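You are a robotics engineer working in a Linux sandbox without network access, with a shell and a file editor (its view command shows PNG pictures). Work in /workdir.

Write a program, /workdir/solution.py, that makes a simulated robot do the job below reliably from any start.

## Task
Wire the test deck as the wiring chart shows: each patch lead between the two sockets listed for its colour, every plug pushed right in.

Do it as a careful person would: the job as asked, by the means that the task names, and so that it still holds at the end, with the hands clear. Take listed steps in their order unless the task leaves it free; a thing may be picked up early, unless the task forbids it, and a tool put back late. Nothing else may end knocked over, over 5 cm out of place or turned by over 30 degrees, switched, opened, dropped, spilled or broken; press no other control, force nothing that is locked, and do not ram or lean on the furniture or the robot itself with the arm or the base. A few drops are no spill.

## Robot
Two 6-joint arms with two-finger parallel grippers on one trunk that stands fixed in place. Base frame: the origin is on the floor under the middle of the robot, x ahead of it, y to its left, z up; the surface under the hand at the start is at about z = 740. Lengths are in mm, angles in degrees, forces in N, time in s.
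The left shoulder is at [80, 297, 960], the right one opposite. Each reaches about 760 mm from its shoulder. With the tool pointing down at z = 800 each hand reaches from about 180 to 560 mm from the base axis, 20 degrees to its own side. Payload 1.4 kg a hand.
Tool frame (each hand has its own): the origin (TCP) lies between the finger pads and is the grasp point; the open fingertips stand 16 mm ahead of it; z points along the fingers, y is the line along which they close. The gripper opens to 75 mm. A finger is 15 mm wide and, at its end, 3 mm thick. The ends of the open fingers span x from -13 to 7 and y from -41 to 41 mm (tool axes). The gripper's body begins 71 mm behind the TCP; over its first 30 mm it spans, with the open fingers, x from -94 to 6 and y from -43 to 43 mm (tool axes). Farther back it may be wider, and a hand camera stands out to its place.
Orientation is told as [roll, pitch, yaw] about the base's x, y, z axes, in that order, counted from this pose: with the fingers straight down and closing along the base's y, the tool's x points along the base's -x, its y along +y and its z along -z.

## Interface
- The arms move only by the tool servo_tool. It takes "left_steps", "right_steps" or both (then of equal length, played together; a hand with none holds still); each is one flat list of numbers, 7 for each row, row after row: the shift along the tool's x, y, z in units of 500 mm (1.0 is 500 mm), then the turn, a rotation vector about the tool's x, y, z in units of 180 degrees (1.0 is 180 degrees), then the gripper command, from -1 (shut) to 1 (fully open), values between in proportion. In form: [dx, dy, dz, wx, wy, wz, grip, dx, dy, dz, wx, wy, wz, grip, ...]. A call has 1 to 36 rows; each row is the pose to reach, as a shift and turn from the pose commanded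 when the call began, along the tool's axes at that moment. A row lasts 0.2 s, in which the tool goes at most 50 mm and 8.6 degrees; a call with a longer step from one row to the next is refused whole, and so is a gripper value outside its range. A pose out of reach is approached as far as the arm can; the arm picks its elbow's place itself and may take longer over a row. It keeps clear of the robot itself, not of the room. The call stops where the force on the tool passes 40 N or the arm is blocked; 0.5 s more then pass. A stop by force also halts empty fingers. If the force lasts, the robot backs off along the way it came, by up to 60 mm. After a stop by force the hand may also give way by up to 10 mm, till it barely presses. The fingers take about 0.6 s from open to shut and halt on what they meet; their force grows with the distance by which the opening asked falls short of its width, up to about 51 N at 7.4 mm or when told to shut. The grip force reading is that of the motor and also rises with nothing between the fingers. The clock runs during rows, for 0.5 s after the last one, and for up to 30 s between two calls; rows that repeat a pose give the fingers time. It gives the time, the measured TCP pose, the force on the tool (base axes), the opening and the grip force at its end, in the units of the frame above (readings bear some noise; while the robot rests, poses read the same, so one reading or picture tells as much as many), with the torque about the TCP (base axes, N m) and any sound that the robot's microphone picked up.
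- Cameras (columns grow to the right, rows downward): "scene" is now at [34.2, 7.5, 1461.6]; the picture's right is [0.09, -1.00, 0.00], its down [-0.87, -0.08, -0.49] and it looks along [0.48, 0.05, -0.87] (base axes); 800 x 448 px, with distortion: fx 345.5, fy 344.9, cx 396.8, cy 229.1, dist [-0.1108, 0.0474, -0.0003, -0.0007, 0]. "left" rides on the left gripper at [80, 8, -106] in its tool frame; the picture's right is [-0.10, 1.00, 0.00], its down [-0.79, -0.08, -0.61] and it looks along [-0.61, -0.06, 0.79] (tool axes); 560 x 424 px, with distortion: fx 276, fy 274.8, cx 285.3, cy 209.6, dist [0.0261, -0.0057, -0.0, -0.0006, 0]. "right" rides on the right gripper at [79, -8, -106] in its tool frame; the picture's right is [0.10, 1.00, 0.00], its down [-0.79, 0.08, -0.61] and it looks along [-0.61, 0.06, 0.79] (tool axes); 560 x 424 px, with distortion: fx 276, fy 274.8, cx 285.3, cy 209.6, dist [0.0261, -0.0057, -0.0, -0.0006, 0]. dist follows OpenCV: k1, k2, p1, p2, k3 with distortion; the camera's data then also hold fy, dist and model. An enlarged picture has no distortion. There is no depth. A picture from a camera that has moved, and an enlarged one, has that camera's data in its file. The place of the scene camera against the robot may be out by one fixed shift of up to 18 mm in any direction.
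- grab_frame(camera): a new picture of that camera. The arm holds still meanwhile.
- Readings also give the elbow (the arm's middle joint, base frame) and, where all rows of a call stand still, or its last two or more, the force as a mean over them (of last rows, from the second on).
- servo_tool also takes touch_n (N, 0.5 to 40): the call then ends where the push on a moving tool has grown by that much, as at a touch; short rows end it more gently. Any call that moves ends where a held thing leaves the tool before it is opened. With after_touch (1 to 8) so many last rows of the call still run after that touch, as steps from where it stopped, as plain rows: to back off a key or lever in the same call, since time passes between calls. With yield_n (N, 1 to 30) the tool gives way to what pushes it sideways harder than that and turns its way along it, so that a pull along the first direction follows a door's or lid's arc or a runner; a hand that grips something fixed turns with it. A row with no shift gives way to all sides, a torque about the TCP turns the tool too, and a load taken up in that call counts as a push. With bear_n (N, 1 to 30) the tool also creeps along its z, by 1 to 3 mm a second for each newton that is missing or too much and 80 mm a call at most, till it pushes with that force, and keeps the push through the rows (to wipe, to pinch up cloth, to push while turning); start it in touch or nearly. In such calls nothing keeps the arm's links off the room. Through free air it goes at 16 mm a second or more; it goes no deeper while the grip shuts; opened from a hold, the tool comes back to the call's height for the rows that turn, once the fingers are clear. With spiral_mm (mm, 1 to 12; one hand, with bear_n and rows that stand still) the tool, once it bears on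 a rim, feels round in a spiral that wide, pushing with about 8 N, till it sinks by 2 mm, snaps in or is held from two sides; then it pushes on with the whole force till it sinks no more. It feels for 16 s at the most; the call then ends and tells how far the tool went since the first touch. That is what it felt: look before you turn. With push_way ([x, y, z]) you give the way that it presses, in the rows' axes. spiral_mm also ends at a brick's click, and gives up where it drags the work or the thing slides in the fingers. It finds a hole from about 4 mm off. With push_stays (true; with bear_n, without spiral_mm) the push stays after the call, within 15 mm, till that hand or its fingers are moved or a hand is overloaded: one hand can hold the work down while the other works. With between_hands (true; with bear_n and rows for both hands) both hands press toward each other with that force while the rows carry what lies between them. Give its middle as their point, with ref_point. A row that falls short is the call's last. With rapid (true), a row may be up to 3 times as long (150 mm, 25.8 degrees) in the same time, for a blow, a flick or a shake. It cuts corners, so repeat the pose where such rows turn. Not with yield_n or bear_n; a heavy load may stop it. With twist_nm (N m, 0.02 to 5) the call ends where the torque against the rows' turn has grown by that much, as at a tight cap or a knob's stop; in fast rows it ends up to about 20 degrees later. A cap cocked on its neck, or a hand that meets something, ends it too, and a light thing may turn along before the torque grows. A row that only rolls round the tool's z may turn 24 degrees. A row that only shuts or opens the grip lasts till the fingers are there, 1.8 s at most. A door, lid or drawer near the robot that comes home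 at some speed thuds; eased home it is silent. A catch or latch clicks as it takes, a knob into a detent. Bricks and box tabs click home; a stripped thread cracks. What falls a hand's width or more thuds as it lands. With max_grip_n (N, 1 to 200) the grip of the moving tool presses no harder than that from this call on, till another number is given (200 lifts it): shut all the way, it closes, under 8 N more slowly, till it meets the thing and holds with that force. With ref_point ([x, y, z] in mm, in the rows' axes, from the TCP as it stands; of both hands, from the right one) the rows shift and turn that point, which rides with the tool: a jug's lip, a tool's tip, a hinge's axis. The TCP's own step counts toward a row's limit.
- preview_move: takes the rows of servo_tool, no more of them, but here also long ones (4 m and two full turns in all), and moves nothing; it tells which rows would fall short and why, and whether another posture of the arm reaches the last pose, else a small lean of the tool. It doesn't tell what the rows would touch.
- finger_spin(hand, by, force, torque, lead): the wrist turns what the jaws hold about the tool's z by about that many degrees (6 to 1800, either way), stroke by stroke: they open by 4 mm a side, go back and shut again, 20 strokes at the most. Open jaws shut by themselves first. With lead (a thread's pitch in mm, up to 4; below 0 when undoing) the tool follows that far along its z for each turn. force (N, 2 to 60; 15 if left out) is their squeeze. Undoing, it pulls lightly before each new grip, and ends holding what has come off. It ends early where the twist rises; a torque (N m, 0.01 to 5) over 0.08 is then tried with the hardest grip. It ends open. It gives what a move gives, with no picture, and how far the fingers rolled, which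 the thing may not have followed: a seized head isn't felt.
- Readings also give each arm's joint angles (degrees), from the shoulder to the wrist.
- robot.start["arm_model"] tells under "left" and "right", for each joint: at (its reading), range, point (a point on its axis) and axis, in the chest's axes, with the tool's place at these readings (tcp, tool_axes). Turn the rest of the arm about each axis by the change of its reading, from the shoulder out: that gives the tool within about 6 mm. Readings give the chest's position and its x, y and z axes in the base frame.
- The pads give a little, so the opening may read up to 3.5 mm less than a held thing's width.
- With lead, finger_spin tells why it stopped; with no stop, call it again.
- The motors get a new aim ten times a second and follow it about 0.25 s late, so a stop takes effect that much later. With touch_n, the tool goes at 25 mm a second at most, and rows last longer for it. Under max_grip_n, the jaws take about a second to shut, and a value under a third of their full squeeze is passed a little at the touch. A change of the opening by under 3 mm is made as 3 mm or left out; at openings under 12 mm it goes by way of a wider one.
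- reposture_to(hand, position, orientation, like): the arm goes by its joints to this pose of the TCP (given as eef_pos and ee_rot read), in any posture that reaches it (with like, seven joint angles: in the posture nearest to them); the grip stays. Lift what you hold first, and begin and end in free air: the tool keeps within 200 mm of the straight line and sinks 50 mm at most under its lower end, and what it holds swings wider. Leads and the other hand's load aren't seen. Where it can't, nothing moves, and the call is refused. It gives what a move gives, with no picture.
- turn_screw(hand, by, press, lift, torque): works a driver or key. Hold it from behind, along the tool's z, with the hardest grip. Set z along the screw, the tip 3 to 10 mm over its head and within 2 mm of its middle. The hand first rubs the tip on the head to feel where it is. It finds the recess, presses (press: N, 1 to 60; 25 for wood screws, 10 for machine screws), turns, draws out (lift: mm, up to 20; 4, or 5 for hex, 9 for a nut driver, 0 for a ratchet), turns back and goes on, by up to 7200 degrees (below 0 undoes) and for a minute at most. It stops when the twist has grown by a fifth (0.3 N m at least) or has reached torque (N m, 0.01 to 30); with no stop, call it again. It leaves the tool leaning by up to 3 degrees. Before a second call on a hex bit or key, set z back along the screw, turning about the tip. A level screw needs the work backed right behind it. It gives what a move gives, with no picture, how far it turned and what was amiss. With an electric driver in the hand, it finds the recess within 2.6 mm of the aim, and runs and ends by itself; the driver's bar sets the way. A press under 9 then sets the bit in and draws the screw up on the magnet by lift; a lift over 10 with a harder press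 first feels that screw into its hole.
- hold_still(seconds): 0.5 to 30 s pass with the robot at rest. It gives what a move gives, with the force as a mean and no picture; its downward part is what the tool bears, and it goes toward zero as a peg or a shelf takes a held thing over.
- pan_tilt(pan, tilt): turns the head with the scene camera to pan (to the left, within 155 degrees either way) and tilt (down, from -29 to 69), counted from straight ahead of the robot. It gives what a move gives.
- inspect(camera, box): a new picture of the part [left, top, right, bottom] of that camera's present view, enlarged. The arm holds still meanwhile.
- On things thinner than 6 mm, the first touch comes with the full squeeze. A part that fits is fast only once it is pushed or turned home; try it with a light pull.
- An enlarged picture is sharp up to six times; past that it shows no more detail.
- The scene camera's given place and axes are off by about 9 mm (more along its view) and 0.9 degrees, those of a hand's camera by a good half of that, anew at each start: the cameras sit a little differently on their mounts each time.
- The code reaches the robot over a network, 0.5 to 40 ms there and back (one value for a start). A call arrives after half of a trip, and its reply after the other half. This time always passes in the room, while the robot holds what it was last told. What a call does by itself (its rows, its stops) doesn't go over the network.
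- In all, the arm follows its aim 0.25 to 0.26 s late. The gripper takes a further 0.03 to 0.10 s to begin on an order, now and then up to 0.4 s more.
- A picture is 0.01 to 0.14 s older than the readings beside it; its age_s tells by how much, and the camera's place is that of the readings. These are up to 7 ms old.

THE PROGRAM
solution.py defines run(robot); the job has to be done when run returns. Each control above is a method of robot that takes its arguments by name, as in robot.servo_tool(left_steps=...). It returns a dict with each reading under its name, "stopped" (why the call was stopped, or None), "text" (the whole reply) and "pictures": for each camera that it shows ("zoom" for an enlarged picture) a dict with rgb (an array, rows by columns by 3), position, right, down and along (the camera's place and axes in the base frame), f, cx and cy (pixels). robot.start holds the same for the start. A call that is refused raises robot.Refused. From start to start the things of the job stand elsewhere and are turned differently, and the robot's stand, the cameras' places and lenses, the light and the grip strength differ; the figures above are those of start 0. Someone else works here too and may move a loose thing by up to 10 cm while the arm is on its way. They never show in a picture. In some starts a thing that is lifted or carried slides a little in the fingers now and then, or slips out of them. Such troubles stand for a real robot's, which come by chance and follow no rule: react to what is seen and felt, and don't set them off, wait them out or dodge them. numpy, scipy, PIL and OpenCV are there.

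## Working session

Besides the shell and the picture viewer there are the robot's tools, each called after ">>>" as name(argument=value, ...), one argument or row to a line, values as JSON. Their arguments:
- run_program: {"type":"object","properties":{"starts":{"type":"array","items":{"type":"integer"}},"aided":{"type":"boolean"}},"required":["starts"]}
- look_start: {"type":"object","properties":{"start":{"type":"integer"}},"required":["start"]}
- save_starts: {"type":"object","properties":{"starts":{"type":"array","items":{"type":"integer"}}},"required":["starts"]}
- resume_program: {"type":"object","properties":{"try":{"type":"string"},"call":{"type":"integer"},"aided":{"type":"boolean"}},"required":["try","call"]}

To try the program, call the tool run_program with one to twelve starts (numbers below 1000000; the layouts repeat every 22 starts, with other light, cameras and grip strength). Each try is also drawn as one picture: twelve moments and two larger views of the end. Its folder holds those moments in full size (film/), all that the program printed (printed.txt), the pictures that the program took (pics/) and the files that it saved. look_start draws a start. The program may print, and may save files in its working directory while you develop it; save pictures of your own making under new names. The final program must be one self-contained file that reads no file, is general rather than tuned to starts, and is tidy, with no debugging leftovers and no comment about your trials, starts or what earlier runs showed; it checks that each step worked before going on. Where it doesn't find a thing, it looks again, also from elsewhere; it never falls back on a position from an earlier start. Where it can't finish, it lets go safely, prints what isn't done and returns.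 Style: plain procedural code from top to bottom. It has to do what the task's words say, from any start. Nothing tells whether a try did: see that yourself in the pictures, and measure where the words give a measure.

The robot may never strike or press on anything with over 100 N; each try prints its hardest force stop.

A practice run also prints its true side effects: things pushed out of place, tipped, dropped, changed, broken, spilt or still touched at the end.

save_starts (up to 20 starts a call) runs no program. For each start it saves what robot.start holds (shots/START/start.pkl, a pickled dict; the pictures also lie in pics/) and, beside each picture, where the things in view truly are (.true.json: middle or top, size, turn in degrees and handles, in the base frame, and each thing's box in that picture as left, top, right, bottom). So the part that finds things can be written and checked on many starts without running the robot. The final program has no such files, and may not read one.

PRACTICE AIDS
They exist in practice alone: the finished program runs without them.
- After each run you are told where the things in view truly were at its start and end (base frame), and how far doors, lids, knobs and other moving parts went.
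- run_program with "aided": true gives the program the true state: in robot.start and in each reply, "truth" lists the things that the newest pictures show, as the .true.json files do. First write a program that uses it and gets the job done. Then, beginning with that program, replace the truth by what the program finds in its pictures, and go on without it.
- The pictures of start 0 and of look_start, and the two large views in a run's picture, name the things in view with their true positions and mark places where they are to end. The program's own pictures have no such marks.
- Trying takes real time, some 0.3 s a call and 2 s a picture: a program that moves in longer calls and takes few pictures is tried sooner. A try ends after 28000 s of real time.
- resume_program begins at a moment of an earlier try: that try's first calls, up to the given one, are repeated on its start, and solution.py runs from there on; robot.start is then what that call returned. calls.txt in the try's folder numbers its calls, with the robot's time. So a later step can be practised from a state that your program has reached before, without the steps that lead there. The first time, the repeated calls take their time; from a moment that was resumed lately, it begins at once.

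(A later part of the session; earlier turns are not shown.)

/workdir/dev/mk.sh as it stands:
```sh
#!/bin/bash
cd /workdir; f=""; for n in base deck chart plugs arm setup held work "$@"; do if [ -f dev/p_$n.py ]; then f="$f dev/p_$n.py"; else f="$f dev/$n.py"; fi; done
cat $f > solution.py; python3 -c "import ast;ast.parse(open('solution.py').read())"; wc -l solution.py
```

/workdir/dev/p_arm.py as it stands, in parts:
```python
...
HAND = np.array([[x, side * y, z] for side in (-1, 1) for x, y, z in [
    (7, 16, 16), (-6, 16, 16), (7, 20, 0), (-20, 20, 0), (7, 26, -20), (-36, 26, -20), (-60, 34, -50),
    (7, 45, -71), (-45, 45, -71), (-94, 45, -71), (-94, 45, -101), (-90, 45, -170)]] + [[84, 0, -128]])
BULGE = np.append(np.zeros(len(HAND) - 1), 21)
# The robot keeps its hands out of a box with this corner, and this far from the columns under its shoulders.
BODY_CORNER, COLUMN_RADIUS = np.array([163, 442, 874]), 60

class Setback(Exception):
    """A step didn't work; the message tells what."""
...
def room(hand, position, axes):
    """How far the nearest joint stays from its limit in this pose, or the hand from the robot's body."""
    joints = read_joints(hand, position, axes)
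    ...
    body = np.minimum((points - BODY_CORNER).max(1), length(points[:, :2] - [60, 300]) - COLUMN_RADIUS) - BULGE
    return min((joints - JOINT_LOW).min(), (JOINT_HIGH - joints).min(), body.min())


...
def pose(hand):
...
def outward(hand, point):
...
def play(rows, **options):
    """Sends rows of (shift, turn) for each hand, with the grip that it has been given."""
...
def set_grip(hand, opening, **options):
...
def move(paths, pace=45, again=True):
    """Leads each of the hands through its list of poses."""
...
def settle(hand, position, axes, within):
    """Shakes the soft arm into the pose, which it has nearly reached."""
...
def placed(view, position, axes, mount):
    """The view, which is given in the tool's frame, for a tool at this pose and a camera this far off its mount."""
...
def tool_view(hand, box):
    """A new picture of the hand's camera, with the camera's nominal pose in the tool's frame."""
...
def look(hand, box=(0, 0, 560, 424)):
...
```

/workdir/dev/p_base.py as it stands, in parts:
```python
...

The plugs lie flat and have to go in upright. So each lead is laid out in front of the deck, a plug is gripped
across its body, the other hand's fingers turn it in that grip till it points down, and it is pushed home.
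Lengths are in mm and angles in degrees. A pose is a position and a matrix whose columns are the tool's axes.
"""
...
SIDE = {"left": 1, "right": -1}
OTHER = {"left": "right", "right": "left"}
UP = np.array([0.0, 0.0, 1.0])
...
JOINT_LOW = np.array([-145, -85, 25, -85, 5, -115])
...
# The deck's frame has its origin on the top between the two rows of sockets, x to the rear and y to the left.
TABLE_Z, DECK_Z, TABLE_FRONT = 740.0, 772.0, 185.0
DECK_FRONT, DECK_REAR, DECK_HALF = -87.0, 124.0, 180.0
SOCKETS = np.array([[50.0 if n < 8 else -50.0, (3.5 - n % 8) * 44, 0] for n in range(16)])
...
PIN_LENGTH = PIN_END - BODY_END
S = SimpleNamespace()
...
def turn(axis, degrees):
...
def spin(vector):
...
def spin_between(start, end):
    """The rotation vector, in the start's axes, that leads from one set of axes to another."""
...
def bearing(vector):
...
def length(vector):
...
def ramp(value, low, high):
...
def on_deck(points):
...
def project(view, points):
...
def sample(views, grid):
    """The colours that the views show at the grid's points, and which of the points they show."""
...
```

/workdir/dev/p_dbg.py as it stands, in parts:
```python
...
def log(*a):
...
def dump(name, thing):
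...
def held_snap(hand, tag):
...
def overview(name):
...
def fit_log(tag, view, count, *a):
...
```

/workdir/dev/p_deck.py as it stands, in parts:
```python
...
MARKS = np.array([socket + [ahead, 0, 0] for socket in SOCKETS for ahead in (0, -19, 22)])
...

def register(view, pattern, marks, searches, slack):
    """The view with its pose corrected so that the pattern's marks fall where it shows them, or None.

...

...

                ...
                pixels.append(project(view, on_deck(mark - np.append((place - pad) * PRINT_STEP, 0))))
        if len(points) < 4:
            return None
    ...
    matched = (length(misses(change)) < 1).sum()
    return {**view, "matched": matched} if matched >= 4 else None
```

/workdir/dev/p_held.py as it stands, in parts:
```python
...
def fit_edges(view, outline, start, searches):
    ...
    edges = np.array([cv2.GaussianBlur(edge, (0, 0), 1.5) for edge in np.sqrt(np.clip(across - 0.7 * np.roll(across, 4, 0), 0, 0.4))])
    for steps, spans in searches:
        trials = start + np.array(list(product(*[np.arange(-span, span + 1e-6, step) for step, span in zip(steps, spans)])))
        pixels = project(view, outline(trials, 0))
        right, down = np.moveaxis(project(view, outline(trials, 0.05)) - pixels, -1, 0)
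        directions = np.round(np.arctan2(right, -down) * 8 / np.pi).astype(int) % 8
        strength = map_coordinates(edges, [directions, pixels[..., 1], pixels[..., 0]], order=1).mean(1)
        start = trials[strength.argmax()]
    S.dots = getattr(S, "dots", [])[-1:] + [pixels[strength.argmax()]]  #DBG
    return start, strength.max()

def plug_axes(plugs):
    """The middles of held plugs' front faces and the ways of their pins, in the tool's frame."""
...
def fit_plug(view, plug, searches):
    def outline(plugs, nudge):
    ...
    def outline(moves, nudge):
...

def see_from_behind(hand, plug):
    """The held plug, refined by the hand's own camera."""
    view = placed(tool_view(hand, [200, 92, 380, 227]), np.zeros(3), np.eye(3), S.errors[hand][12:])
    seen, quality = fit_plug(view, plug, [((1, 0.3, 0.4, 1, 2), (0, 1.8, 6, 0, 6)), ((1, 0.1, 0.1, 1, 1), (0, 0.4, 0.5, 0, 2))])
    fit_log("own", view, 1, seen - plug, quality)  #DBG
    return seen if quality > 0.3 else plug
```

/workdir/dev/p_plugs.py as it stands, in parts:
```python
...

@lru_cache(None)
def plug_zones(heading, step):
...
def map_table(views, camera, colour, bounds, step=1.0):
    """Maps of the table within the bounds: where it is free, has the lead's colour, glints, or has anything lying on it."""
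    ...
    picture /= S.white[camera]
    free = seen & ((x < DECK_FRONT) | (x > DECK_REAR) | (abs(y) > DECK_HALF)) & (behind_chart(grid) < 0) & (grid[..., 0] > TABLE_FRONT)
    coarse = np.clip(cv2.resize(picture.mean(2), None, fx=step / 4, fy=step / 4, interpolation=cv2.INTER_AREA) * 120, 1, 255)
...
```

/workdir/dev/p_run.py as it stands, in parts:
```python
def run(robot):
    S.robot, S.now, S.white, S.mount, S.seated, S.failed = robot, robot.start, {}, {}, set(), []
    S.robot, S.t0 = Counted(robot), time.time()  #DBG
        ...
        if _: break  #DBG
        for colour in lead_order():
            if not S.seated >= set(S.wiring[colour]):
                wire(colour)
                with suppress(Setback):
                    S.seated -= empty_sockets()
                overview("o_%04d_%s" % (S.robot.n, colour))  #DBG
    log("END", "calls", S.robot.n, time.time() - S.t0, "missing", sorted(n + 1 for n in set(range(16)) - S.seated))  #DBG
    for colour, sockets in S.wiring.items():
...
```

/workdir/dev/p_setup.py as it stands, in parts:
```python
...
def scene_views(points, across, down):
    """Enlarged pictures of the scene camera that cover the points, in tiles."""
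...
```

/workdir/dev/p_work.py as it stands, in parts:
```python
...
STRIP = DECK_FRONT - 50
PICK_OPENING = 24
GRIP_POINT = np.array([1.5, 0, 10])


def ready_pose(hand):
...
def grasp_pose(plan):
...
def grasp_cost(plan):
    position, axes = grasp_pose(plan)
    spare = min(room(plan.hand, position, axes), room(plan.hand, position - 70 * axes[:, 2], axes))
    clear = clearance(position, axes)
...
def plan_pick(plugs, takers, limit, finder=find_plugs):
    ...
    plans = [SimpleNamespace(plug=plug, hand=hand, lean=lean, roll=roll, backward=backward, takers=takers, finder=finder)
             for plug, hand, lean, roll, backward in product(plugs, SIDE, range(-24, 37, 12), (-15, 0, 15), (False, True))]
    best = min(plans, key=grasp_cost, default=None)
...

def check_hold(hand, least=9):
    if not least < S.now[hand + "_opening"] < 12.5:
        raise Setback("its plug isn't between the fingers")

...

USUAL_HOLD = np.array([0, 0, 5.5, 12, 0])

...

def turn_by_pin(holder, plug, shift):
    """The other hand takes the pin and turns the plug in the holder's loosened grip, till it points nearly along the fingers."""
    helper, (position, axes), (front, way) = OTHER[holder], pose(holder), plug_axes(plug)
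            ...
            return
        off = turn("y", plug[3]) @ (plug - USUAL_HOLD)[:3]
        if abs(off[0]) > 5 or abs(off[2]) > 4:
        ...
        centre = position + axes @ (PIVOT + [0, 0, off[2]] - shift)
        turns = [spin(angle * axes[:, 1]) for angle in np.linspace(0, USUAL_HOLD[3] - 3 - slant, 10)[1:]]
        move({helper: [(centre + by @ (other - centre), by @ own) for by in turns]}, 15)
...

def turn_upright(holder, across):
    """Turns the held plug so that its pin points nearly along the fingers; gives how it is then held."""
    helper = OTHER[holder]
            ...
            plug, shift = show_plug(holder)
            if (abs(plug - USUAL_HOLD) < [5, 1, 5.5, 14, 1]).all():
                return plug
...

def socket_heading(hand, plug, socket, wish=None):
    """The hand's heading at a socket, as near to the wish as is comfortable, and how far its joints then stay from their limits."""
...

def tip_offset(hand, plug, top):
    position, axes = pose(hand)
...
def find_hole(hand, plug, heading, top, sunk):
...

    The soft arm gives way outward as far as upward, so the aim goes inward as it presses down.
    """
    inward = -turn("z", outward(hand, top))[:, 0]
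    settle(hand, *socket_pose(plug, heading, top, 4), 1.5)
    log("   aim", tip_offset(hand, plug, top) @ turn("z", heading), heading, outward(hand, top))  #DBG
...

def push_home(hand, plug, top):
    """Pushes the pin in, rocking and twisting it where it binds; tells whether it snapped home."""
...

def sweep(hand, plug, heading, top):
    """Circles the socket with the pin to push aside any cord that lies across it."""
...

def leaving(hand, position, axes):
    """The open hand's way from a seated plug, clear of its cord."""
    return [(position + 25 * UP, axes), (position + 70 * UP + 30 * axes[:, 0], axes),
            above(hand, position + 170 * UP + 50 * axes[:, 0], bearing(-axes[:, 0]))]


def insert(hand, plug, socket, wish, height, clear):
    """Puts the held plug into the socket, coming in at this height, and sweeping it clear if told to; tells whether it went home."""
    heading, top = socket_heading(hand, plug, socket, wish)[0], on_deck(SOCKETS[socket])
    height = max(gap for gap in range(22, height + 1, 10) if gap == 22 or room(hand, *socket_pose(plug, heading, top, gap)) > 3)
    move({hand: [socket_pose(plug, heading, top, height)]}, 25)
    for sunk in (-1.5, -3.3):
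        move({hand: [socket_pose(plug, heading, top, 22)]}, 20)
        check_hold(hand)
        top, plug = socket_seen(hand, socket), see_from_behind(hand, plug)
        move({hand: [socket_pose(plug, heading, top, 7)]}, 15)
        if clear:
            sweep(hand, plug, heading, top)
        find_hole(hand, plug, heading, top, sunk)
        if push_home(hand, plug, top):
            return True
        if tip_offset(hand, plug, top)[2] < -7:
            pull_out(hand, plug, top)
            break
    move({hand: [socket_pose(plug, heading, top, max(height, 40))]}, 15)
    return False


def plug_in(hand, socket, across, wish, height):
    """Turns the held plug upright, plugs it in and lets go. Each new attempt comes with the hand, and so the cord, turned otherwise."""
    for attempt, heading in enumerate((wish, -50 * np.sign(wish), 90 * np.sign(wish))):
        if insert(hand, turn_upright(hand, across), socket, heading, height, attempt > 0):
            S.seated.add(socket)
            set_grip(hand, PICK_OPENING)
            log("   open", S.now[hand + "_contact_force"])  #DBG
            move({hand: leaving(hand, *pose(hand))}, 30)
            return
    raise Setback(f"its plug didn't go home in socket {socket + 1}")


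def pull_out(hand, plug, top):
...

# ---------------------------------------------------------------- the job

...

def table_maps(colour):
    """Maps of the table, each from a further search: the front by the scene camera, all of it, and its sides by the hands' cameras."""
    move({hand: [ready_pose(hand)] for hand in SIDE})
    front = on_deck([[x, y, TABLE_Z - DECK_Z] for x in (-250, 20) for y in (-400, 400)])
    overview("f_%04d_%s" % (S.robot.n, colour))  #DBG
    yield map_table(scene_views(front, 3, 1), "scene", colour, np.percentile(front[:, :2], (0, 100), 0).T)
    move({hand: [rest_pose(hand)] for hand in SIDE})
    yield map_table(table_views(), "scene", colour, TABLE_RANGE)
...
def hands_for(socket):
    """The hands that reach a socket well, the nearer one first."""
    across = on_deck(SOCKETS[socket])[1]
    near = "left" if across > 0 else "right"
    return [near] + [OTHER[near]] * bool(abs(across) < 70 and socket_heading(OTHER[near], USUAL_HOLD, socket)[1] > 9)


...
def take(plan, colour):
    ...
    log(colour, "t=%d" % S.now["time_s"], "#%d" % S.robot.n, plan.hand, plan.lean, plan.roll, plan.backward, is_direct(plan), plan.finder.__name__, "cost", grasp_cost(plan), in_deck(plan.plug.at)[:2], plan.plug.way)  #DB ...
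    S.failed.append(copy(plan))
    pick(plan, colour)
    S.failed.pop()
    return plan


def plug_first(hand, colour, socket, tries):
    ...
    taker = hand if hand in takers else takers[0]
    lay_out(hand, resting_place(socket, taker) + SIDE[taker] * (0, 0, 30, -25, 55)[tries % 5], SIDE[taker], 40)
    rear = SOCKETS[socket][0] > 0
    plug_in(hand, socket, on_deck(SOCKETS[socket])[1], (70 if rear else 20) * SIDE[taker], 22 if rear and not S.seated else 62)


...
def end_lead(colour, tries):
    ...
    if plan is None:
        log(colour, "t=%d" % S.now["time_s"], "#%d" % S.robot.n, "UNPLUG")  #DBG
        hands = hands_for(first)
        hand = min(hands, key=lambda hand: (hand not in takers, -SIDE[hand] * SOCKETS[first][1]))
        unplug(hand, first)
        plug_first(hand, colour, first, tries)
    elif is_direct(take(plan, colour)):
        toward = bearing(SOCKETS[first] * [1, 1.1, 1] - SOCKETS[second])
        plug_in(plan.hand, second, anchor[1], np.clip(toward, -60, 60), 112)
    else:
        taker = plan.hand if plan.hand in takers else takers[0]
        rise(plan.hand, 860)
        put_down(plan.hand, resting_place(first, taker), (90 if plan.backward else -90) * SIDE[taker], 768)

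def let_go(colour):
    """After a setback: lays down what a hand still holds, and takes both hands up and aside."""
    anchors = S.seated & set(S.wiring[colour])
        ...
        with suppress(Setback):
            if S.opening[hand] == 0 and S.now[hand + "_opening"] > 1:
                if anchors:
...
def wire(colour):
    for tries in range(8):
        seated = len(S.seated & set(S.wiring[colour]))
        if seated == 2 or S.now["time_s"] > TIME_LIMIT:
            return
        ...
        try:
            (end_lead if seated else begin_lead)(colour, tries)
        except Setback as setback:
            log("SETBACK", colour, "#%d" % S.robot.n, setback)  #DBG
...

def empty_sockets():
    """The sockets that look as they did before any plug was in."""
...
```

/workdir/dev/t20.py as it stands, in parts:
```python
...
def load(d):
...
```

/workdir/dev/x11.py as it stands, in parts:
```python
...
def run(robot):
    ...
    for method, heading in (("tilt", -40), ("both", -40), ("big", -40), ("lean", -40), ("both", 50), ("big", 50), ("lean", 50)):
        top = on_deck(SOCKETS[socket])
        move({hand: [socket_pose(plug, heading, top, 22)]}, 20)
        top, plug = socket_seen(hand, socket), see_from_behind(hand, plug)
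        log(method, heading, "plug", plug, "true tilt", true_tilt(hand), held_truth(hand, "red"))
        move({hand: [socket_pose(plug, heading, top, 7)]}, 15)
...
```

View /workdir/dev/v.png

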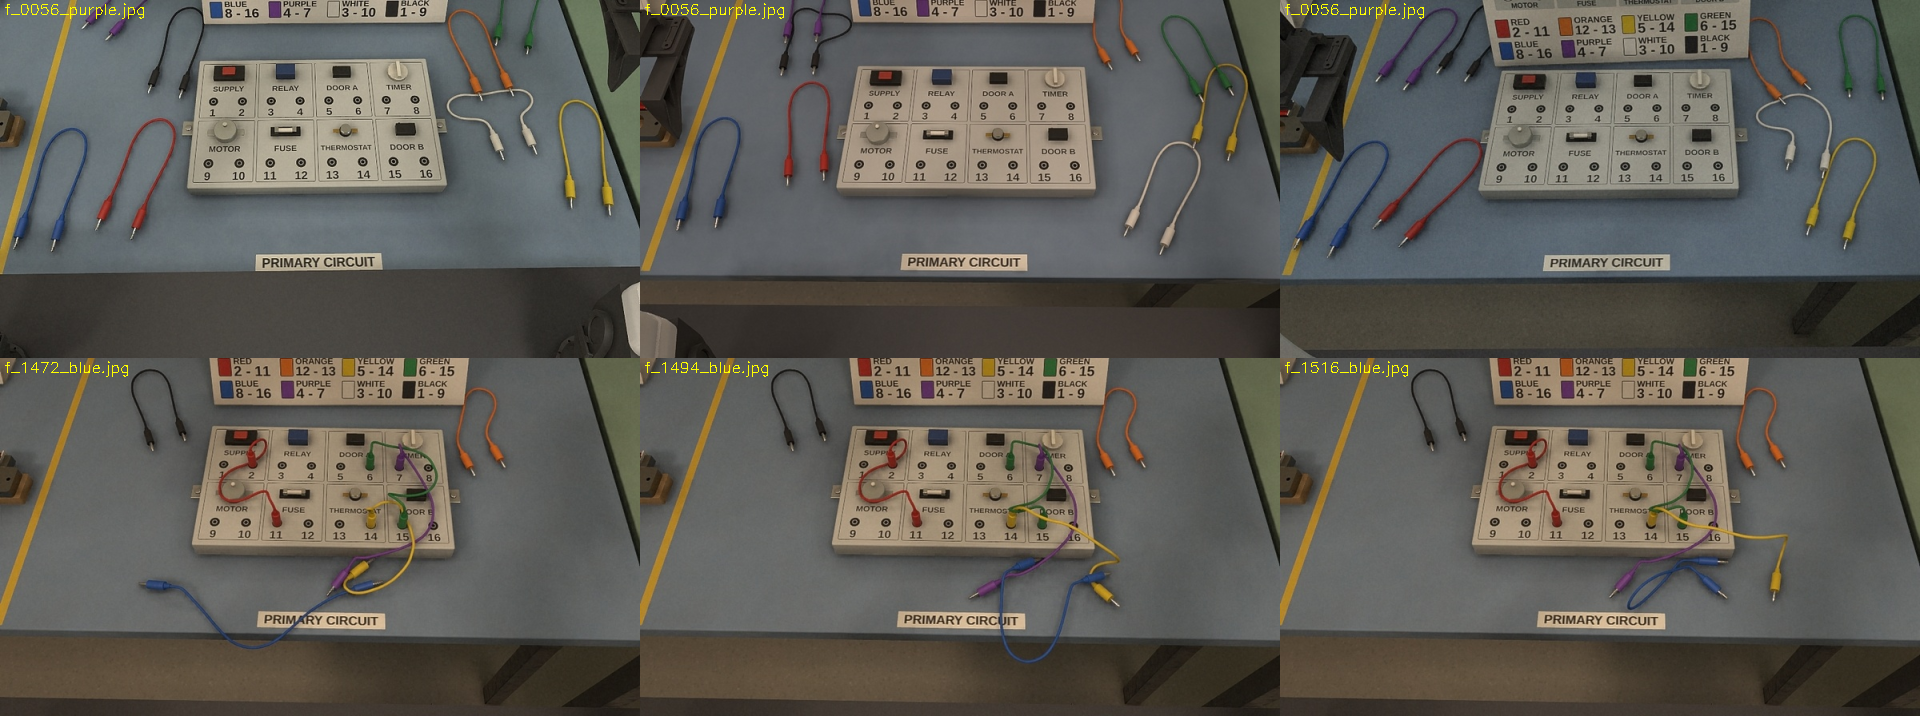

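```bash
cd /workdir; for f in base deck plugs held arm work run; do cp dev/p_$f.py dev/p_${f}_031.bak; done; python3 - <<'E'
def edit(name, *pairs):
    s=open(f'dev/p_{name}.py').read()
    for a,b in pairs:
        assert s.count(a)==1,(name,a,s.count(a))
        s=s.replace(a,b)
    open(f'dev/p_{name}.py','w').write(s)
edit('base',("TABLE_Z, DECK_Z, TABLE_FRONT = 740.0, 772.0, 185.0\nDECK_FRONT, DECK_REAR, DECK_HALF = -87.0, 124.0, 180.0","TABLE_Z, DECK_Z = 740.0, 772.0\nTABLE_FRONT, DECK_FRONT, DECK_REAR, DECK_HALF = -210.0, -87.0, 124.0, 180.0"),
 ("""The plugs lie flat and have to go in upright. So each lead is laid out in front of the deck, a plug is gripped
across its body, the other hand's fingers turn it in that grip till it points down, and it is pushed home.
""","""The plugs lie flat and have to go in upright. So a plug is gripped across its body, the other hand takes its pin and
turns it in that grip till it points down, and it is pushed home. Before the first plug of a lead goes in, the second
one is laid in front of the deck, where a hand can take it.
"""))
edit('plugs',("@lru_cache(None)","@lru_cache(40)"),("(grid[..., 0] > TABLE_FRONT)","(x > TABLE_FRONT)"))
edit('deck',("def register(view, pattern, marks, searches, slack):","def register(view, pattern, marks, searches, slack, least=4):"),
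 ("corrected so that the pattern's marks fall where it shows them, or None.","corrected so that the pattern's marks fall where it shows them, or None if it shows too few."),
 ("len(points) < 4","len(points) < least"),("if matched >= 4 else","if matched >= least else"))
edit('arm',("BULGE = np.append(np.zeros(len(HAND) - 1), 21)","BULGE = np.append(np.zeros(len(HAND) - 1), 20)"),("np.array([163, 442, 874]), 60","np.array([160, 439, 872]), 58"),
 ('''    """How far the nearest joint stays from its limit in this pose, or the hand from the robot's body."""''','''    """How far the nearest joint stays from its limit in this pose (a stretched elbow counts half), or the hand from the robot's body."""'''),
 ("return min((joints - JOINT_LOW).min(),","return min(((joints - JOINT_LOW) / [1, 1, 2, 1, 1, 1]).min(),"))
edit('held',("""    for steps, spans in searches:
        trials = start + np.array(list(product(*[np.arange(-span, span + 1e-6, step) for step, span in zip(steps, spans)])))
        pixels = project(view, outline(trials, 0))
        right, down = np.moveaxis(project(view, outline(trials, 0.05)) - pixels, -1, 0)
        directions = np.round(np.arctan2(right, -down) * 8 / np.pi).astype(int) % 8
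        strength = map_coordinates(edges, [directions, pixels[..., 1], pixels[..., 0]], order=1).mean(1)
        start = trials[strength.argmax()]
    S.dots = getattr(S, "dots", [])[-1:] + [pixels[strength.argmax()]]  #DBG
""","""
    def strengths(trials):
        pixels = project(view, outline(trials, 0))
        right, down = np.moveaxis(project(view, outline(trials, 0.05)) - pixels, -1, 0)
        directions = np.round(np.arctan2(right, -down) * 8 / np.pi).astype(int) % 8
        return map_coordinates(edges, [directions, pixels[..., 1], pixels[..., 0]], order=1).mean(1)

    for steps, spans in searches:
        trials = start + np.array(list(product(*[np.arange(-span, span + 1e-6, step) for step, span in zip(steps, spans)])))
        strength = np.concatenate([strengths(trials[first:first + 1000]) for first in range(0, len(trials), 1000)])
        start = trials[strength.argmax()]
    S.dots = getattr(S, "dots", [])[-1:] + [project(view, outline(start[None], 0))[0]]  #DBG
"""),
('''def see_from_behind(hand, plug):
    """The held plug, refined by the hand's own camera."""
    view = placed(tool_view(hand, [200, 92, 380, 227]), np.zeros(3), np.eye(3), S.errors[hand][12:])
    seen, quality = fit_plug(view, plug, [((1, 0.3, 0.4, 1, 2), (0, 1.8, 6, 0, 6)), ((1, 0.1, 0.1, 1, 1), (0, 0.4, 0.5, 0, 2))])
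    fit_log("own", view, 1, seen - plug, quality)  #DBG
    return seen if quality > 0.3 else plug
''','''def fingers_view(hand):
    """A close picture of what the hand holds, with its camera's pose in the tool's frame."""
    return placed(tool_view(hand, [200, 92, 380, 227]), np.zeros(3), np.eye(3), S.errors[hand][12:])


def see_from_behind(hand, plug):
    """The held plug, refined by the hand's own camera. This sees no depth, so a small change is taken as square to its sight."""
    view = fingers_view(hand)
    seen, quality = fit_plug(view, plug, [((1, 0.3, 0.4, 1, 2), (0, 1.8, 6, 0, 6)), ((1, 0.1, 0.1, 1, 1), (0, 0.4, 0.5, 0, 2))])
    fit_log("own", view, 1, seen - plug, quality)  #DBG
    sight = np.radians(27 + plug[3])
    seen[[0, 2]] += np.clip(seen[2] - plug[2], -3, 3) * np.cos(sight) * np.array([np.sin(sight), -np.cos(sight)])
    return seen if quality > 0.3 else plug
'''))
s=open('dev/p_work.py').read()
a=s.index("def socket_heading("); b=s.index("def tip_offset(")
s=s[:a]+'''def socket_heading(hand, plug, socket, wish, tried=()):
    """The merit of the hand's best heading at a socket, and that heading: comfortable, near to the wish and unlike those tried."""
    def merit(heading):
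        spare = min(room(hand, *socket_pose(plug, heading, on_deck(SOCKETS[socket]), gap)) for gap in (-PIN_LENGTH, 40))
        return min(spare, 11) - 0.05 * abs(heading - wish) - sum(0.12 * max(50 - abs(heading - old), 0) for old in tried)

    return max((merit(heading), heading) for heading in range(-100, 101, 10))


def socket_hold(hand, socket, wish):
    """How the hand should hold a plug for this socket: the more slanted, the farther it reaches."""
    return max(HOLDS, key=lambda hold: socket_heading(hand, hold, socket, wish)[0] - 0.1 * hold[3])


def socket_seen(hand, socket):
    """Where the socket's top lies by the hand's camera, in the terms of the arm's own readings; by these alone if it is covered."""
    guess = look(hand)
    seen = register(guess, S.deck_print, MARKS, (12, 5, 3), (8, 3), 2) or guess
    top = guess["at"] + guess["axes"] @ seen["axes"].T @ (on_deck(SOCKETS[socket]) - seen["at"])
    log("   socket", seen.get("matched", 0), top - on_deck(SOCKETS[socket]), spin_between(guess["axes"], seen["axes"]))  #DBG
    dump("deck_%04d_%s" % (S.robot.n, S.colour), {**seen, "rgb": cv2.imencode(".jpg", seen["rgb"], [1, 97])[1], "socket": socket, "deck": (S.deck_origin, S.deck_axes)})  #DBG
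    return top


'''+s[b:]
a=s.index("def push_home("); b=s.index("def sweep(")
s=s[:a]+'''def cord_in_the_way(hand, plug, top):
    """Whether a cord crosses the bare deck right around the held plug, whose pin is in its socket."""
    view, way = fingers_view(hand), plug_axes(plug)[1]
    arc = [9 * spin(angle * way) @ np.cross([0, 1, 0], way) for angle in range(-96, 97, 6)]
    middles = pin_tip(plug) + (tip_offset(hand, plug, top)[2] + np.arange(1, 5.1, 0.5))[:, None] * way
    colours = np.log(sample([{**view, "rgb": cv2.GaussianBlur(view["rgb"], (0, 0), 1.5)}], middles[:, None] + arc)[0] + 12)
    S.dots = [project(view, middles[4] + arc)]  #DBG
    fit_log("ring", view, 1, abs(colours[:, 2:] - colours[:, :-2]).max((1, 2)).min())  #DBG
    return abs(colours[:, 2:] - colours[:, :-2]).max((1, 2)).min() > 0.22


def press(hand, plug, force, rock=False):
    """Pushes along the held plug's pin, or pulls for a force below 0; rocking and twisting frees a pin that binds. Tells of a snap."""
    way = plug_axes(plug)[1]
    rocking = [4 * turn("z", 2 * angle)[:, 0] + 10 * np.sin(np.radians(angle)) * way for angle in np.linspace(0, 360, 17)]
    turns = rocking + [np.zeros(3)] * 2 if rock else [np.zeros(3)] * (11 if force > 0 else 7)
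    play({hand: [(np.zeros(3), angle) for angle in turns]}, bear_n=abs(force), push_way=(np.sign(force) * way).tolist(),
         ref_point=(pin_tip(plug) - 6 * way).tolist())
    log("   push" if force > 0 else "   pull", abs(force), tip_offset(hand, plug, S.top), S.now[hand + "_contact_force"], S.now.get("heard"))  #DBG
    return "snap" in S.now.get("heard", "")


def push_home(hand, plug, top):
    """Pushes the pin in, but no harder where it has missed the hole or would pinch a cord; tells whether it snapped home."""
    S.top = top  #DBG
    snapped = press(hand, plug, 14)
    for force, rock in ((23, False), (30, True), (30, True)):
        offset = tip_offset(hand, plug, top)
        if snapped or offset[2] > -7 or length(offset[:2]) > 8 or rock and cord_in_the_way(hand, plug, top):
            break
        snapped = press(hand, plug, force, rock)
    held_snap(hand, "in")  #DBG
    return press(hand, plug, 2) or snapped


def pull_out(hand, plug, top):
    """Draws the held plug's pin out of its socket with the least force that does it."""
    S.top = top  #DBG
    for force, rock in ((8, False), (14, False), (20, False), (26, False), (30, False), (28, True), (28, True)):
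        if tip_offset(hand, plug, top)[2] < -7:
            press(hand, plug, -force, rock)
    if tip_offset(hand, plug, top)[2] < -7:
        press(hand, plug, -2)
        raise Setback("its plug is stuck")


'''+s[b:]
a=s.index("def leaving("); b=s.index("# ---------------------------------------------------------------- the job")
s=s[:a]+'''def leaving(hand, position, axes):
    """The open hand's way from a seated plug, clear of its cord."""
    near = [(position + 25 * UP, axes), (position + 70 * UP + 30 * axes[:, 0], axes)]
    return [goal for goal in near if room(hand, *goal) > 0] + [above(hand, position + 170 * UP + 50 * axes[:, 0], bearing(-axes[:, 0]))]


def insert(hand, plug, socket, heading, height, clear):
    """Puts the held plug into the socket, coming in at this height, and sweeping it clear if told to; tells whether it went home."""
    top = on_deck(SOCKETS[socket])
    height = max(gap for gap in range(22, height + 1, 10) if gap == 22 or room(hand, *socket_pose(plug, heading, top, gap)) > 2)
    move({hand: [socket_pose(plug, heading, top, height)]}, 25)
    for sunk in (-1.5, -3.3):
        move({hand: [socket_pose(plug, heading, top, 22)]}, 20)
        check_hold(hand)
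        top, plug = socket_seen(hand, socket), see_from_behind(hand, plug)
        move({hand: [socket_pose(plug, heading, top, 7)]}, 15)
        if clear:
            sweep(hand, plug, heading, top)
        find_hole(hand, plug, heading, top, sunk)
        S.unsure.add(socket)
        home, entered = push_home(hand, plug, top), tip_offset(hand, plug, top)[2] < -7
        if not home:
            pull_out(hand, plug, top)
        S.unsure.remove(socket)
        if home:
            return True
        if entered:
            break
    move({hand: [socket_pose(plug, heading, top, max(height, 32))]}, 15)
    return False


def plug_in(hand, socket, across, wish, height):
    """Turns the held plug upright, plugs it in and lets go. Each new attempt comes with the hand, and so the cord, turned otherwise."""
    hold, tried = socket_hold(hand, socket, wish), []
    for attempt in range(3):
        plug = turn_upright(hand, across, hold)
        tried.append(socket_heading(hand, plug, socket, wish, tried)[1])
        if insert(hand, plug, socket, tried[-1], height, attempt > 0):
            S.seated.add(socket)
            set_grip(hand, PICK_OPENING)
            log("   open", S.now[hand + "_contact_force"])  #DBG
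            move({hand: leaving(hand, *pose(hand))}, 30)
            return
    raise Setback(f"its plug didn't go home in socket {socket + 1}")


def unplug(hand, socket):
    """Takes a plug out of its socket again."""
    wish = outward(hand, on_deck(SOCKETS[socket])) / 2
    hold = socket_hold(hand, socket, wish)
    heading = socket_heading(hand, hold, socket, wish)[1]
    S.opening[hand] = PICK_OPENING + 6
    move({hand: leaving(hand, *socket_pose(hold, heading, on_deck(SOCKETS[socket]), -PIN_LENGTH - 10))[::-1][:2]}, 30)
    top = socket_seen(hand, socket)
    position, axes = socket_pose(hold, heading, top, -PIN_LENGTH)
    move({hand: [(position + 12 * UP + 25 * axes[:, 0], axes), (position + 2 * UP, axes)]}, 15)
    settle(hand, position, axes, 2)
    set_grip(hand, 0, max_grip_n=200)
    log("   regrip", tip_offset(hand, hold, top), S.now[hand + "_opening"])  #DBG
    if not holds_plug(hand):
        S.unsure.discard(socket)
        set_grip(hand, PICK_OPENING)
        raise Setback(f"no plug could be gripped in socket {socket + 1}")
    S.seated.discard(socket)
    S.unsure.add(socket)
    pull_out(hand, hold, top)
    S.unsure.remove(socket)


'''+s[b:]
open('dev/p_work.py','w').write(s)
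edit('work',
("GRIP_POINT = np.array([1.5, 0, 10])\n","GRIP_POINT = np.array([1.5, 0, 10])\nLEANS = range(-24, 37, 6)\n"),
("product(plugs, SIDE, range(-24, 37, 12), (-15, 0, 15), (False, True))","product(plugs, SIDE, LEANS, (-15, 0, 15), (False, True))"),
('''def check_hold(hand, least=9):
    if not least < S.now[hand + "_opening"] < 12.5:
''','''def holds_plug(hand, least=9):
    return least < S.now[hand + "_opening"] < 12.5


def check_hold(hand, least=9):
    if not holds_plug(hand, least):
'''),
("""        position, axes = grasp_pose(plan)
        S.opening[hand] = PICK_OPENING if""","""        if height > 20:
            costs = {lean: min(grasp_cost(SimpleNamespace(**{**vars(plan), "lean": lean})), 500) for lean in LEANS}
            plan.lean = min(LEANS, key=lambda lean: costs[lean] + 0.3 * abs(lean - plan.lean))
        position, axes = grasp_pose(plan)
        S.opening[hand] = PICK_OPENING if"""),
("USUAL_HOLD = np.array([0, 0, 5.5, 12, 0])","HOLDS = np.array([[0, 0, 5.5, slant, 0] for slant in (12, 20, 28, 36)])"),
('''def turn_by_pin(holder, plug, shift):
    """The other hand takes the pin and turns the plug in the holder's loosened grip, till it points nearly along the fingers."""''','''def turn_by_pin(holder, plug, shift, hold):
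    """The other hand takes the pin and turns the plug in the holder's loosened grip, till it is held as wanted."""'''),
("(plug - USUAL_HOLD)[:3]","(plug - hold)[:3]"),
("USUAL_HOLD[3] - 3 - slant","hold[3] - 2 - slant"),
('''def turn_upright(holder, across):
    """Turns the held plug so that its pin points nearly along the fingers; gives how it is then held."""''','''def turn_upright(holder, across, hold):
    """Brings the held plug near to the wanted hold, with its pin roughly along the fingers; gives how it is then held."""'''),
("(abs(plug - USUAL_HOLD) < [5, 1, 5.5, 14, 1]).all()","(abs(plug - hold) < [5, 1, 5.5, 14, 1]).all() and plug[3] > 1.2 * hold[3] - 14"),
("turn_by_pin(holder, plug, shift)\n","turn_by_pin(holder, plug, shift, hold)\n"),
('''    The soft arm gives way outward as far as upward, so the aim goes inward as it presses down.
    """
    inward = -turn("z", outward(hand, top))[:, 0]
''','''    The pin reaches a little farther than it looks. The soft arm gives way outward as far as upward, so the aim goes
    inward as it presses down.
    """
    top, inward = top - 0.8 * turn("z", heading)[:, 0], -turn("z", outward(hand, top))[:, 0]
'''),
('''def table_maps(colour):
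    """Maps of the table, each from a further search: the front by the scene camera, all of it, and its sides by the hands' cameras."""
    move({hand: [ready_pose(hand)] for hand in SIDE})
    front = on_deck([[x, y, TABLE_Z - DECK_Z] for x in (-250, 20) for y in (-400, 400)])
    overview("f_%04d_%s" % (S.robot.n, colour))  #DBG
    yield map_table(scene_views(front, 3, 1), "scene", colour, np.percentile(front[:, :2], (0, 100), 0).T)
''','''def front_views():
    """The scene camera's views of the table's front part, and that part's bounds."""
    move({hand: [ready_pose(hand)] for hand in SIDE})
    front = on_deck([[x, y, TABLE_Z - DECK_Z] for x in (-250, 20) for y in (-400, 400)])
    return scene_views(front, 3, 1), np.percentile(front[:, :2], (0, 100), 0).T


def table_maps(colour):
    """Maps of the table, each from a further search: the front by the scene camera, all of it, and its sides by the hands' cameras."""
    views, bounds = front_views()
    overview("f_%04d_%s" % (S.robot.n, colour))  #DBG
    yield map_table(views, "scene", colour, bounds)
'''),
('''    across = on_deck(SOCKETS[socket])[1]
    near = "left" if across > 0 else "right"
    return [near] + [OTHER[near]] * bool(abs(across) < 70 and socket_heading(OTHER[near], USUAL_HOLD, socket)[1] > 9)
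''','''    top = on_deck(SOCKETS[socket])
    near, far = ("left", "right") if top[1] > 0 else ("right", "left")
    return [near] + [far] * bool(abs(top[1]) < 70 and socket_heading(far, HOLDS[1], socket, outward(far, top) / 2)[0] > 10)
'''),
('''    S.failed.append(copy(plan))
    pick(plan, colour)
    S.failed.pop()
    return plan
''','''    planned = copy(plan)
    try:
        pick(plan, colour)
    except Setback:
        S.failed.append(planned)
        raise
    return plan
'''),
('''    lay_out(hand, resting_place(socket, taker) + SIDE[taker] * (0, 0, 30, -25, 55)[tries % 5], SIDE[taker], 40)
    rear = SOCKETS[socket][0] > 0
    plug_in(hand, socket, on_deck(SOCKETS[socket])[1], (70 if rear else 20) * SIDE[taker], 22 if rear and not S.seated else 62)
''','''    aside, nearer = ((0, 0), (0, 0), (30, 8), (-25, -10), (55, 0))[tries % 5]
    lay_out(hand, resting_place(socket, taker) + SIDE[taker] * aside, SIDE[taker], 40 + nearer + 12 * ramp(S.deck_origin[0], 380, 420))
    rear = SOCKETS[socket][0] > 0
    plug_in(hand, socket, on_deck(SOCKETS[socket])[1], (70 if rear else 35) * SIDE[taker], 22 if rear and not S.seated else 62)


def replug(colour, socket, tries):
    """Takes a plug out and puts it in again; a lead whose other end is loose is laid out anew."""
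    log(colour, "t=%d" % S.now["time_s"], "#%d" % S.robot.n, "UNPLUG")  #DBG
    other = sum(S.wiring[colour]) - socket
    hand = min(hands_for(socket), key=lambda hand: (hand not in hands_for(other), -SIDE[hand] * SOCKETS[socket][1]))
    unplug(hand, socket)
    if other in S.seated:
        plug_in(hand, socket, on_deck(SOCKETS[other])[1], 60 * SIDE[hand], 112)
    else:
        plug_first(hand, colour, socket, tries)
'''),
('''        log(colour, "t=%d" % S.now["time_s"], "#%d" % S.robot.n, "UNPLUG")  #DBG
        hands = hands_for(first)
        hand = min(hands, key=lambda hand: (hand not in takers, -SIDE[hand] * SOCKETS[first][1]))
        unplug(hand, first)
        plug_first(hand, colour, first, tries)
    elif is_direct(take(plan, colour)):
        toward = bearing(SOCKETS[first] * [1, 1.1, 1] - SOCKETS[second])
        plug_in(plan.hand, second, anchor[1], np.clip(toward, -60, 60), 112)
''','''        replug(colour, first, tries)
    elif is_direct(take(plan, colour)):
        # The slack bulges to the side where the plug lay. A hand that is turned that way keeps it off the socket.
        side = np.sign(anchor + plan.plug.at - 2 * on_deck(SOCKETS[second]))[1]
        plug_in(plan.hand, second, anchor[1], 60 * side, 112)
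'''),
("put_down(plan.hand, resting_place(first, taker), (90 if plan.backward else -90) * SIDE[taker], 768)",
 "way = (90 + 25 * (tries % 3)) * SIDE[taker]\n        put_down(plan.hand, resting_place(first, taker), way if plan.backward else way + 180, 768)"),
('''            if S.opening[hand] == 0 and S.now[hand + "_opening"] > 1:''','''            if S.opening[hand] == 0 and S.now[hand + "_opening"] > 1 and not S.unsure & set(S.wiring[colour]):'''),
('''    """After a setback: lays down what a hand still holds, and takes both hands up and aside."""''','''    """After a setback: lays down what a hand still holds, unless it sticks in a socket, and takes both hands up and aside."""'''),
('''        seated = len(S.seated & set(S.wiring[colour]))
''','''        seated, unsure = len(S.seated & set(S.wiring[colour])), S.unsure & set(S.wiring[colour])
'''),
('''            (end_lead if seated else begin_lead)(colour, tries)
''','''            if unsure:
                replug(colour, min(unsure), tries)
            elif seated:
                end_lead(colour, tries)
            else:
                begin_lead(colour, tries)
'''),
('''def empty_sockets():''','''def next_lead(colours):
    """The first of these leads, or one soon after it if another one lies where its loose plug would be laid."""
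    views = front_views()[0]
    for colour in colours[:3]:
        first, second = sorted(S.wiring[colour], reverse=True)
        place = on_deck([STRIP, resting_place(first, hands_for(second)[0]), 0])[:2, None] + [[-35, 45], [-60, 60]]
        log("   place", colour, {other[:3]: int(map_table(views, "scene", other, place).share.sum()) for other in colours if other != colour})  #DBG
        if all(map_table(views, "scene", other, place).share.sum() < 120 for other in colours if other != colour):
            return colour
    return colours[0]


def empty_sockets():'''))
edit('run',("S.robot, S.now, S.white, S.mount, S.seated, S.failed = robot, robot.start, {}, {}, set(), []","S.robot, S.now, S.white, S.mount = robot, robot.start, {}, {}\n    S.seated, S.unsure, S.failed = set(), set(), []"),
('''        for colour in lead_order():
            if not S.seated >= set(S.wiring[colour]):
                wire(colour)
                with suppress(Setback):
                    S.seated -= empty_sockets()
                overview("o_%04d_%s" % (S.robot.n, colour))  #DBG
''','''        colours = [colour for colour in lead_order() if not S.seated >= set(S.wiring[colour])]
        while colours:
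            colour = colours[0]
            with suppress(Setback):
                colour = next_lead(colours)
            colours.remove(colour)
            wire(colour)
            with suppress(Setback):
                S.seated -= empty_sockets()
            overview("o_%04d_%s" % (S.robot.n, colour))  #DBG
'''))
E
dev/mk.sh dbg run; python3 dev/names.py; cat dev/unp.py | head -20; grep -n "def colour_share" -A28 dev/p_chart.py
```

```text
1518 solution.py
unused local printed in read_chart
unused local a in read_chart
unused local p in read_chart
unused local least in find_plugs
unused local least in find_cords
unused local crowd in find_cords
unused local pace in move
unused local origin in move
unused local start in move
unused local origin in shake
unused local start in shake
unused local down in fit_edges
unused local right in fit_edges
unused local strengths in fit_edges
unused local nudge in outline
unused local takers in plan_pick
unused local finder in plan_pick
unused local across in lay_out
unused local side in lay_out
unused local centre in turn_by_pin
unused local inward in find_hole
unused local p in held_truth
unused local R in held_truth
unused globals ['LOG', 'held_log', 'load_state', 'run']
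{'truth': {'Store'}}
import re,glob,sys,cv2,numpy as np
ims=[]
for d in sorted(glob.glob(f'runs/{sys.argv[1]}*')):
    L=open(d+'/log.txt').read().split('\n'); last=None
    for i,l in enumerate(L):
        if 'UNPLUG' in l:
            c=l.split()[0]; n=int(l.split()[2][1:])
            if c==last and '-a' not in sys.argv: continue
            last=c
            f=[x for x in sorted(glob.glob(d+f'/f_*_{c}.jpg')) if int(x.split('f_')[-1][:4])<=n][-1]
            print(d[-2:],n,L[i-1][9:70])
            im=cv2.resize(cv2.imread(f)[40:420,80:720],(480,285)); cv2.putText(im,d[-2:]+f.split('/')[-1][1:-4],(5,275),0,0.7,(0,255,255),2); ims.append(im)
while len(ims)%4: ims.append(ims[0]*0)
cv2.imwrite('dev/v.png',np.vstack([np.hstack(ims[i:i+4]) for i in range(0,min(len(ims),20),4)]))
11:def colour_share(rgb, colour, surround):
12-    """How much each pixel of a white-balanced picture looks like that colour; surround is the ground's brightness."""
13-    hue, _, top = np.moveaxis(cv2.cvtColor(rgb.astype(np.float32), cv2.COLOR_RGB2HSV), -1, 0)
14-    strength = (top - rgb.min(2)) / (top + 0.04)
15-    if colour == "white":
16-        return ramp(rgb.min(2) / surround, 1.05, 1.35) * ramp(strength, 0.35, 0.2)
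17-    if colour == "black":
18-        return ramp(top / surround, 0.7, 0.45) * ramp(strength, 0.35, 0.2)
19-    middle, width, least = HUES[colour]
20-    return ramp(abs((hue - middle + 180) % 360 - 180), 1.3 * width, 0.7 * width) * ramp(strength, least - 0.06, least + 0.1)
21-
22-
23-def number_shape(ink):
24-    """A printed number, cut to its bounds and brought to a standard size, with its width over its height."""
25-    _, parts, boxes, _ = cv2.connectedComponentsWithStats((ink > 0.5).astype(np.uint8))
26-    digits = np.isin(parts, [n for n, box in enumerate(boxes) if n and box[3] > 28 and box[2] > 8])
27-    if not digits.any():
28-        return np.zeros(576), 1.0
29-    x, y, width, height = cv2.boundingRect(digits.astype(np.uint8))
30-    shape = cv2.GaussianBlur(cv2.resize(ink[y:y + height, x:x + width], (24, 24), interpolation=cv2.INTER_AREA), (0, 0), 1).ravel()
31-    shape -= shape.mean()
32-    return shape / (length(shape) + 1e-6), width / height
33-
34-
35-def ink_of(picture):
36-    light = picture.mean(2)
37-    return ramp(light, np.percentile(light, 80), np.percentile(light, 3)).astype(np.float32)
38-
39-
```

```bash
cd /workdir; cat > dev/t32.py <<'E'
import glob,re,time
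src=open('solution.py').read(); exec(src)
log=lambda *a:None
num=lambda l:[float(x) for x in re.findall(r'-?\d+\.?\d*',l)]
for d in sorted(glob.glob('runs/031*')):
    st=pickle.load(open(sorted(glob.glob(d+'/st_*'))[0],'rb')); vars(S).update(st); S.failed=[]
    t=time.time(); out=[]
    for n in range(16):
        hs=hands_for(n); o=''
        for h in hs:
            wish=(60 if n<8 else 35)*SIDE[h]; hold=socket_hold(h,n,wish); m,hd=socket_heading(h,hold,n,wish)
            sp=min(room(h,*socket_pose(hold-[0,0,0,3,0],hd,on_deck(SOCKETS[n])+[2,0,0],g)) for g in (-16,32))
            o+='%s%d/%d%s'%(h[0],hold[3],hd,'(%d)'%sp if sp<7 else '')
        out.append(f'{n+1}:{o}')
    print(d[-2:],S.deck_origin[:2],'%.1fs'%(time.time()-t),' '.join(out))
    L=open(d+'/log.txt').read().split('\n'); seated=None
    for i,l in enumerate(L):
        if 'UNPLUG' in l:
            c=l.split()[0]; n=int(l.split()[2][1:]); m=re.search(r'(\d\.\d+) (-?\d+),(-?\d+) w(-?\d+) c([\d.]+)',L[i-1])
            if not m: print('    ',c,n,'none'); continue
            sc,x,y,w,cr=map(float,m.groups())
            f=max([f for f in glob.glob(d+f'/st_{c}_*') if int(f.split('_')[-1][:-4])<=n],key=lambda f:int(f.split('_')[-1][:-4]))
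            se=pickle.load(open(f,'rb'))['seated']; second=[s for s in S.wiring[c] if s not in se][0]
            p=SimpleNamespace(at=np.array([x,y,746.]),way=w,crowd=cr); plan=plan_pick([p],hands_for(second),1e3)
            print('    ',c,n,sc,in_deck(p.at)[:2].round(),'x',x,'w',w,cr,'->',plan and (plan.hand,plan.lean,plan.roll,plan.backward,round(grasp_cost(plan))))
E
python3 dev/t32.py
```

```text
34 [438.  62.] 1.1s 1:l12/60 2:l12/60 3:l12/60 4:l12/60 5:l12/50r28/-10 6:r20/-20l20/20 7:r12/-50l28/10 8:r12/-60 9:l12/40 10:l12/40 11:l12/40 12:l12/40 13:l12/40r12/-30 14:r12/-30l12/40 15:r12/-30l12/40 16:r12/-30
     blue 948 0.4 [ -48. -220.] x 388.0 w 308.0 0.18 -> ('right', 0, -15, False, 17)
     blue 1083 0.49 [-110. -260.] x 326.0 w 86.0 0.24 -> ('right', 0, 0, False, 15)
     blue 1162 0.62 [-108. -147.] x 329.0 w 38.0 0.22 -> ('left', -6, 0, False, 82)
     black 1432 0.47 [-91. 207.] x 349.0 w 270.0 0.0 -> ('left', 0, 0, False, 0)
     black 1464 0.26 [-46. 199.] x 393.0 w 328.0 0.02 -> None
35 [431.7 -38.5] 1.1s 1:l12/60 2:l12/60 3:l12/50r28/-30 4:r12/-60l20/20 5:r12/-60 6:r12/-60 7:r12/-60 8:r12/-60 9:l12/40 10:l12/40 11:l12/40r12/-30 12:r12/-30l12/40 13:r12/-30l12/40 14:r12/-30 15:r12/-30 16:r12/-30
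     red 362 none
36 [429.4  34. ] 1.1s 1:l12/60 2:l12/60 3:l12/60 4:l12/50r28/-20 5:l20/20r20/-40 6:r12/-60 7:r12/-60 8:r12/-60 9:l12/40 10:l12/40 11:l12/40 12:l12/40r12/-30 13:l12/40r12/-30 14:r12/-30l12/40 15:r12/-30 16:r12/-30
37 [366.9 -27.6] 1.1s 1:l12/60 2:l12/60 3:l12/60r12/-50 4:r12/-60l12/60 5:r12/-60l20/30 6:r12/-60 7:r12/-60 8:r12/-60 9:l12/40 10:l12/40 11:l12/40r12/-30 12:r12/-30l12/40 13:r12/-30l12/40 14:r12/-30 15:r12/-30 16:r12/-30
     white 724 0.8 [-128.  149.] x 237.0 w 178.0 0.0 -> ('right', 18, 0, True, 84)
     white 757 0.76 [-129.  155.] x 236.0 w 178.0 0.0 -> ('right', 18, 0, True, 85)
     white 790 0.82 [-131.  155.] x 234.0 w 172.0 0.0 -> ('right', 24, 0, True, 86)
     white 856 0.84 [-125.  146.] x 240.0 w 170.0 0.0 -> ('right', 18, 0, True, 80)
38 [372.9 -86.8] 1.3s 1:l12/60r20/-20 2:l12/60r12/-60 3:r12/-60l12/40 4:r12/-60l20/10 5:r12/-60 6:r12/-60 7:r12/-60 8:r12/-60 9:l12/40r12/-30 10:l12/40r12/-30 11:r12/-30l12/40 12:r12/-30l12/40 13:r12/-30 14:r12/-30 15:r12/-30 16:r12/-30
     red 307 0.92 [-132.  132.] x 242.0 w 176.0 0.0 -> ('left', -6, 0, False, 31)
     red 339 0.96 [-127.  154.] x 247.0 w 156.0 0.0 -> ('right', 24, 0, True, 72)
     red 372 0.93 [-130.  149.] x 244.0 w 168.0 0.0 -> ('right', 24, -15, True, 92)
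     yellow 504 0.9 [-131. -147.] x 241.0 w 204.0 0.01 -> ('left', 24, 15, True, 122)
     yellow 535 0.9 [-112. -162.] x 260.0 w 236.0 0.12 -> ('right', -18, -15, True, 91)
     yellow 566 0.9 [-118. -148.] x 254.0 w 226.0 0.03 -> ('right', 6, 0, False, 26)
     green 729 0.87 [-105. -180.] x 267.0 w 248.0 0.17 -> ('right', 0, -15, True, 89)
40 [432.   47.9] 1.2s 1:l12/60 2:l12/60 3:l12/60 4:l12/60 5:l12/50r28/-20 6:r20/-40l20/20 7:r12/-60l28/10 8:r12/-60 9:l12/40 10:l12/40 11:l12/40 12:l12/40 13:l12/40r12/-30 14:r12/-30l12/40 15:r12/-30l12/40 16:r12/-30
     purple 137 none
     orange 1408 0.91 [-98. 183.] x 335.0 w 96.0 0.1 -> None
41 [469.9  90.2] 1.0s 1:l12/60 2:l12/60 3:l12/60 4:l20/50 5:l20/30 6:l28/30 7:r36/-20 8:r28/-20 9:l12/40 10:l12/40 11:l12/40 12:l12/40 13:l12/40r28/0 14:l12/40r20/-20 15:r12/-30l12/40 16:r12/-30l20/30
     green 935 0.51 [-107.   17.] x 363.0 w 44.0 0.14 -> ('left', -12, 0, False, 30)
     white 1040 0.47 [-91. 253.] x 377.0 w 58.0 0.0 -> ('left', -24, -15, False, 42)
     white 1074 0.51 [-87. 192.] x 382.0 w 70.0 0.05 -> ('left', -18, -15, True, 89)
42 [480.3  23.9] 1.0s 1:l12/60 2:l12/60 3:l20/40 4:l28/30 5:l36/20 6:r28/-40 7:r20/-50 8:r12/-60 9:l12/40 10:l12/40 11:l12/40 12:l12/40r12/-30 13:l12/40r12/-30 14:r12/-30l20/30 15:r12/-30 16:r12/-30
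     yellow 551 0.95 [-93.  67.] x 388.0 w 78.0 0.16 -> None
     yellow 745 0.82 [-93.  18.] x 388.0 w 274.0 0.29 -> None
     orange 1865 0.9 [-131. -208.] x 346.0 w 288.0 0.11 -> ('right', 0, 0, False, 7)
     orange 1965 0.74 [-102. -171.] x 375.0 w 308.0 0.23 -> None
43 [432.7  18.1] 1.1s 1:l12/60 2:l12/60 3:l12/60 4:l20/40r28/-20 5:r20/-40l28/30 6:r12/-60 7:r12/-60 8:r12/-60 9:l12/40 10:l12/40 11:l12/40 12:l12/40r12/-30 13:r12/-30l12/40 14:r12/-30l12/40 15:r12/-30 16:r12/-30
     purple 189 0.84 [-95. -15.] x 338.0 w 280.0 0.11 -> None
     purple 225 0.78 [-101.   35.] x 332.0 w 272.0 0.29 -> None
```

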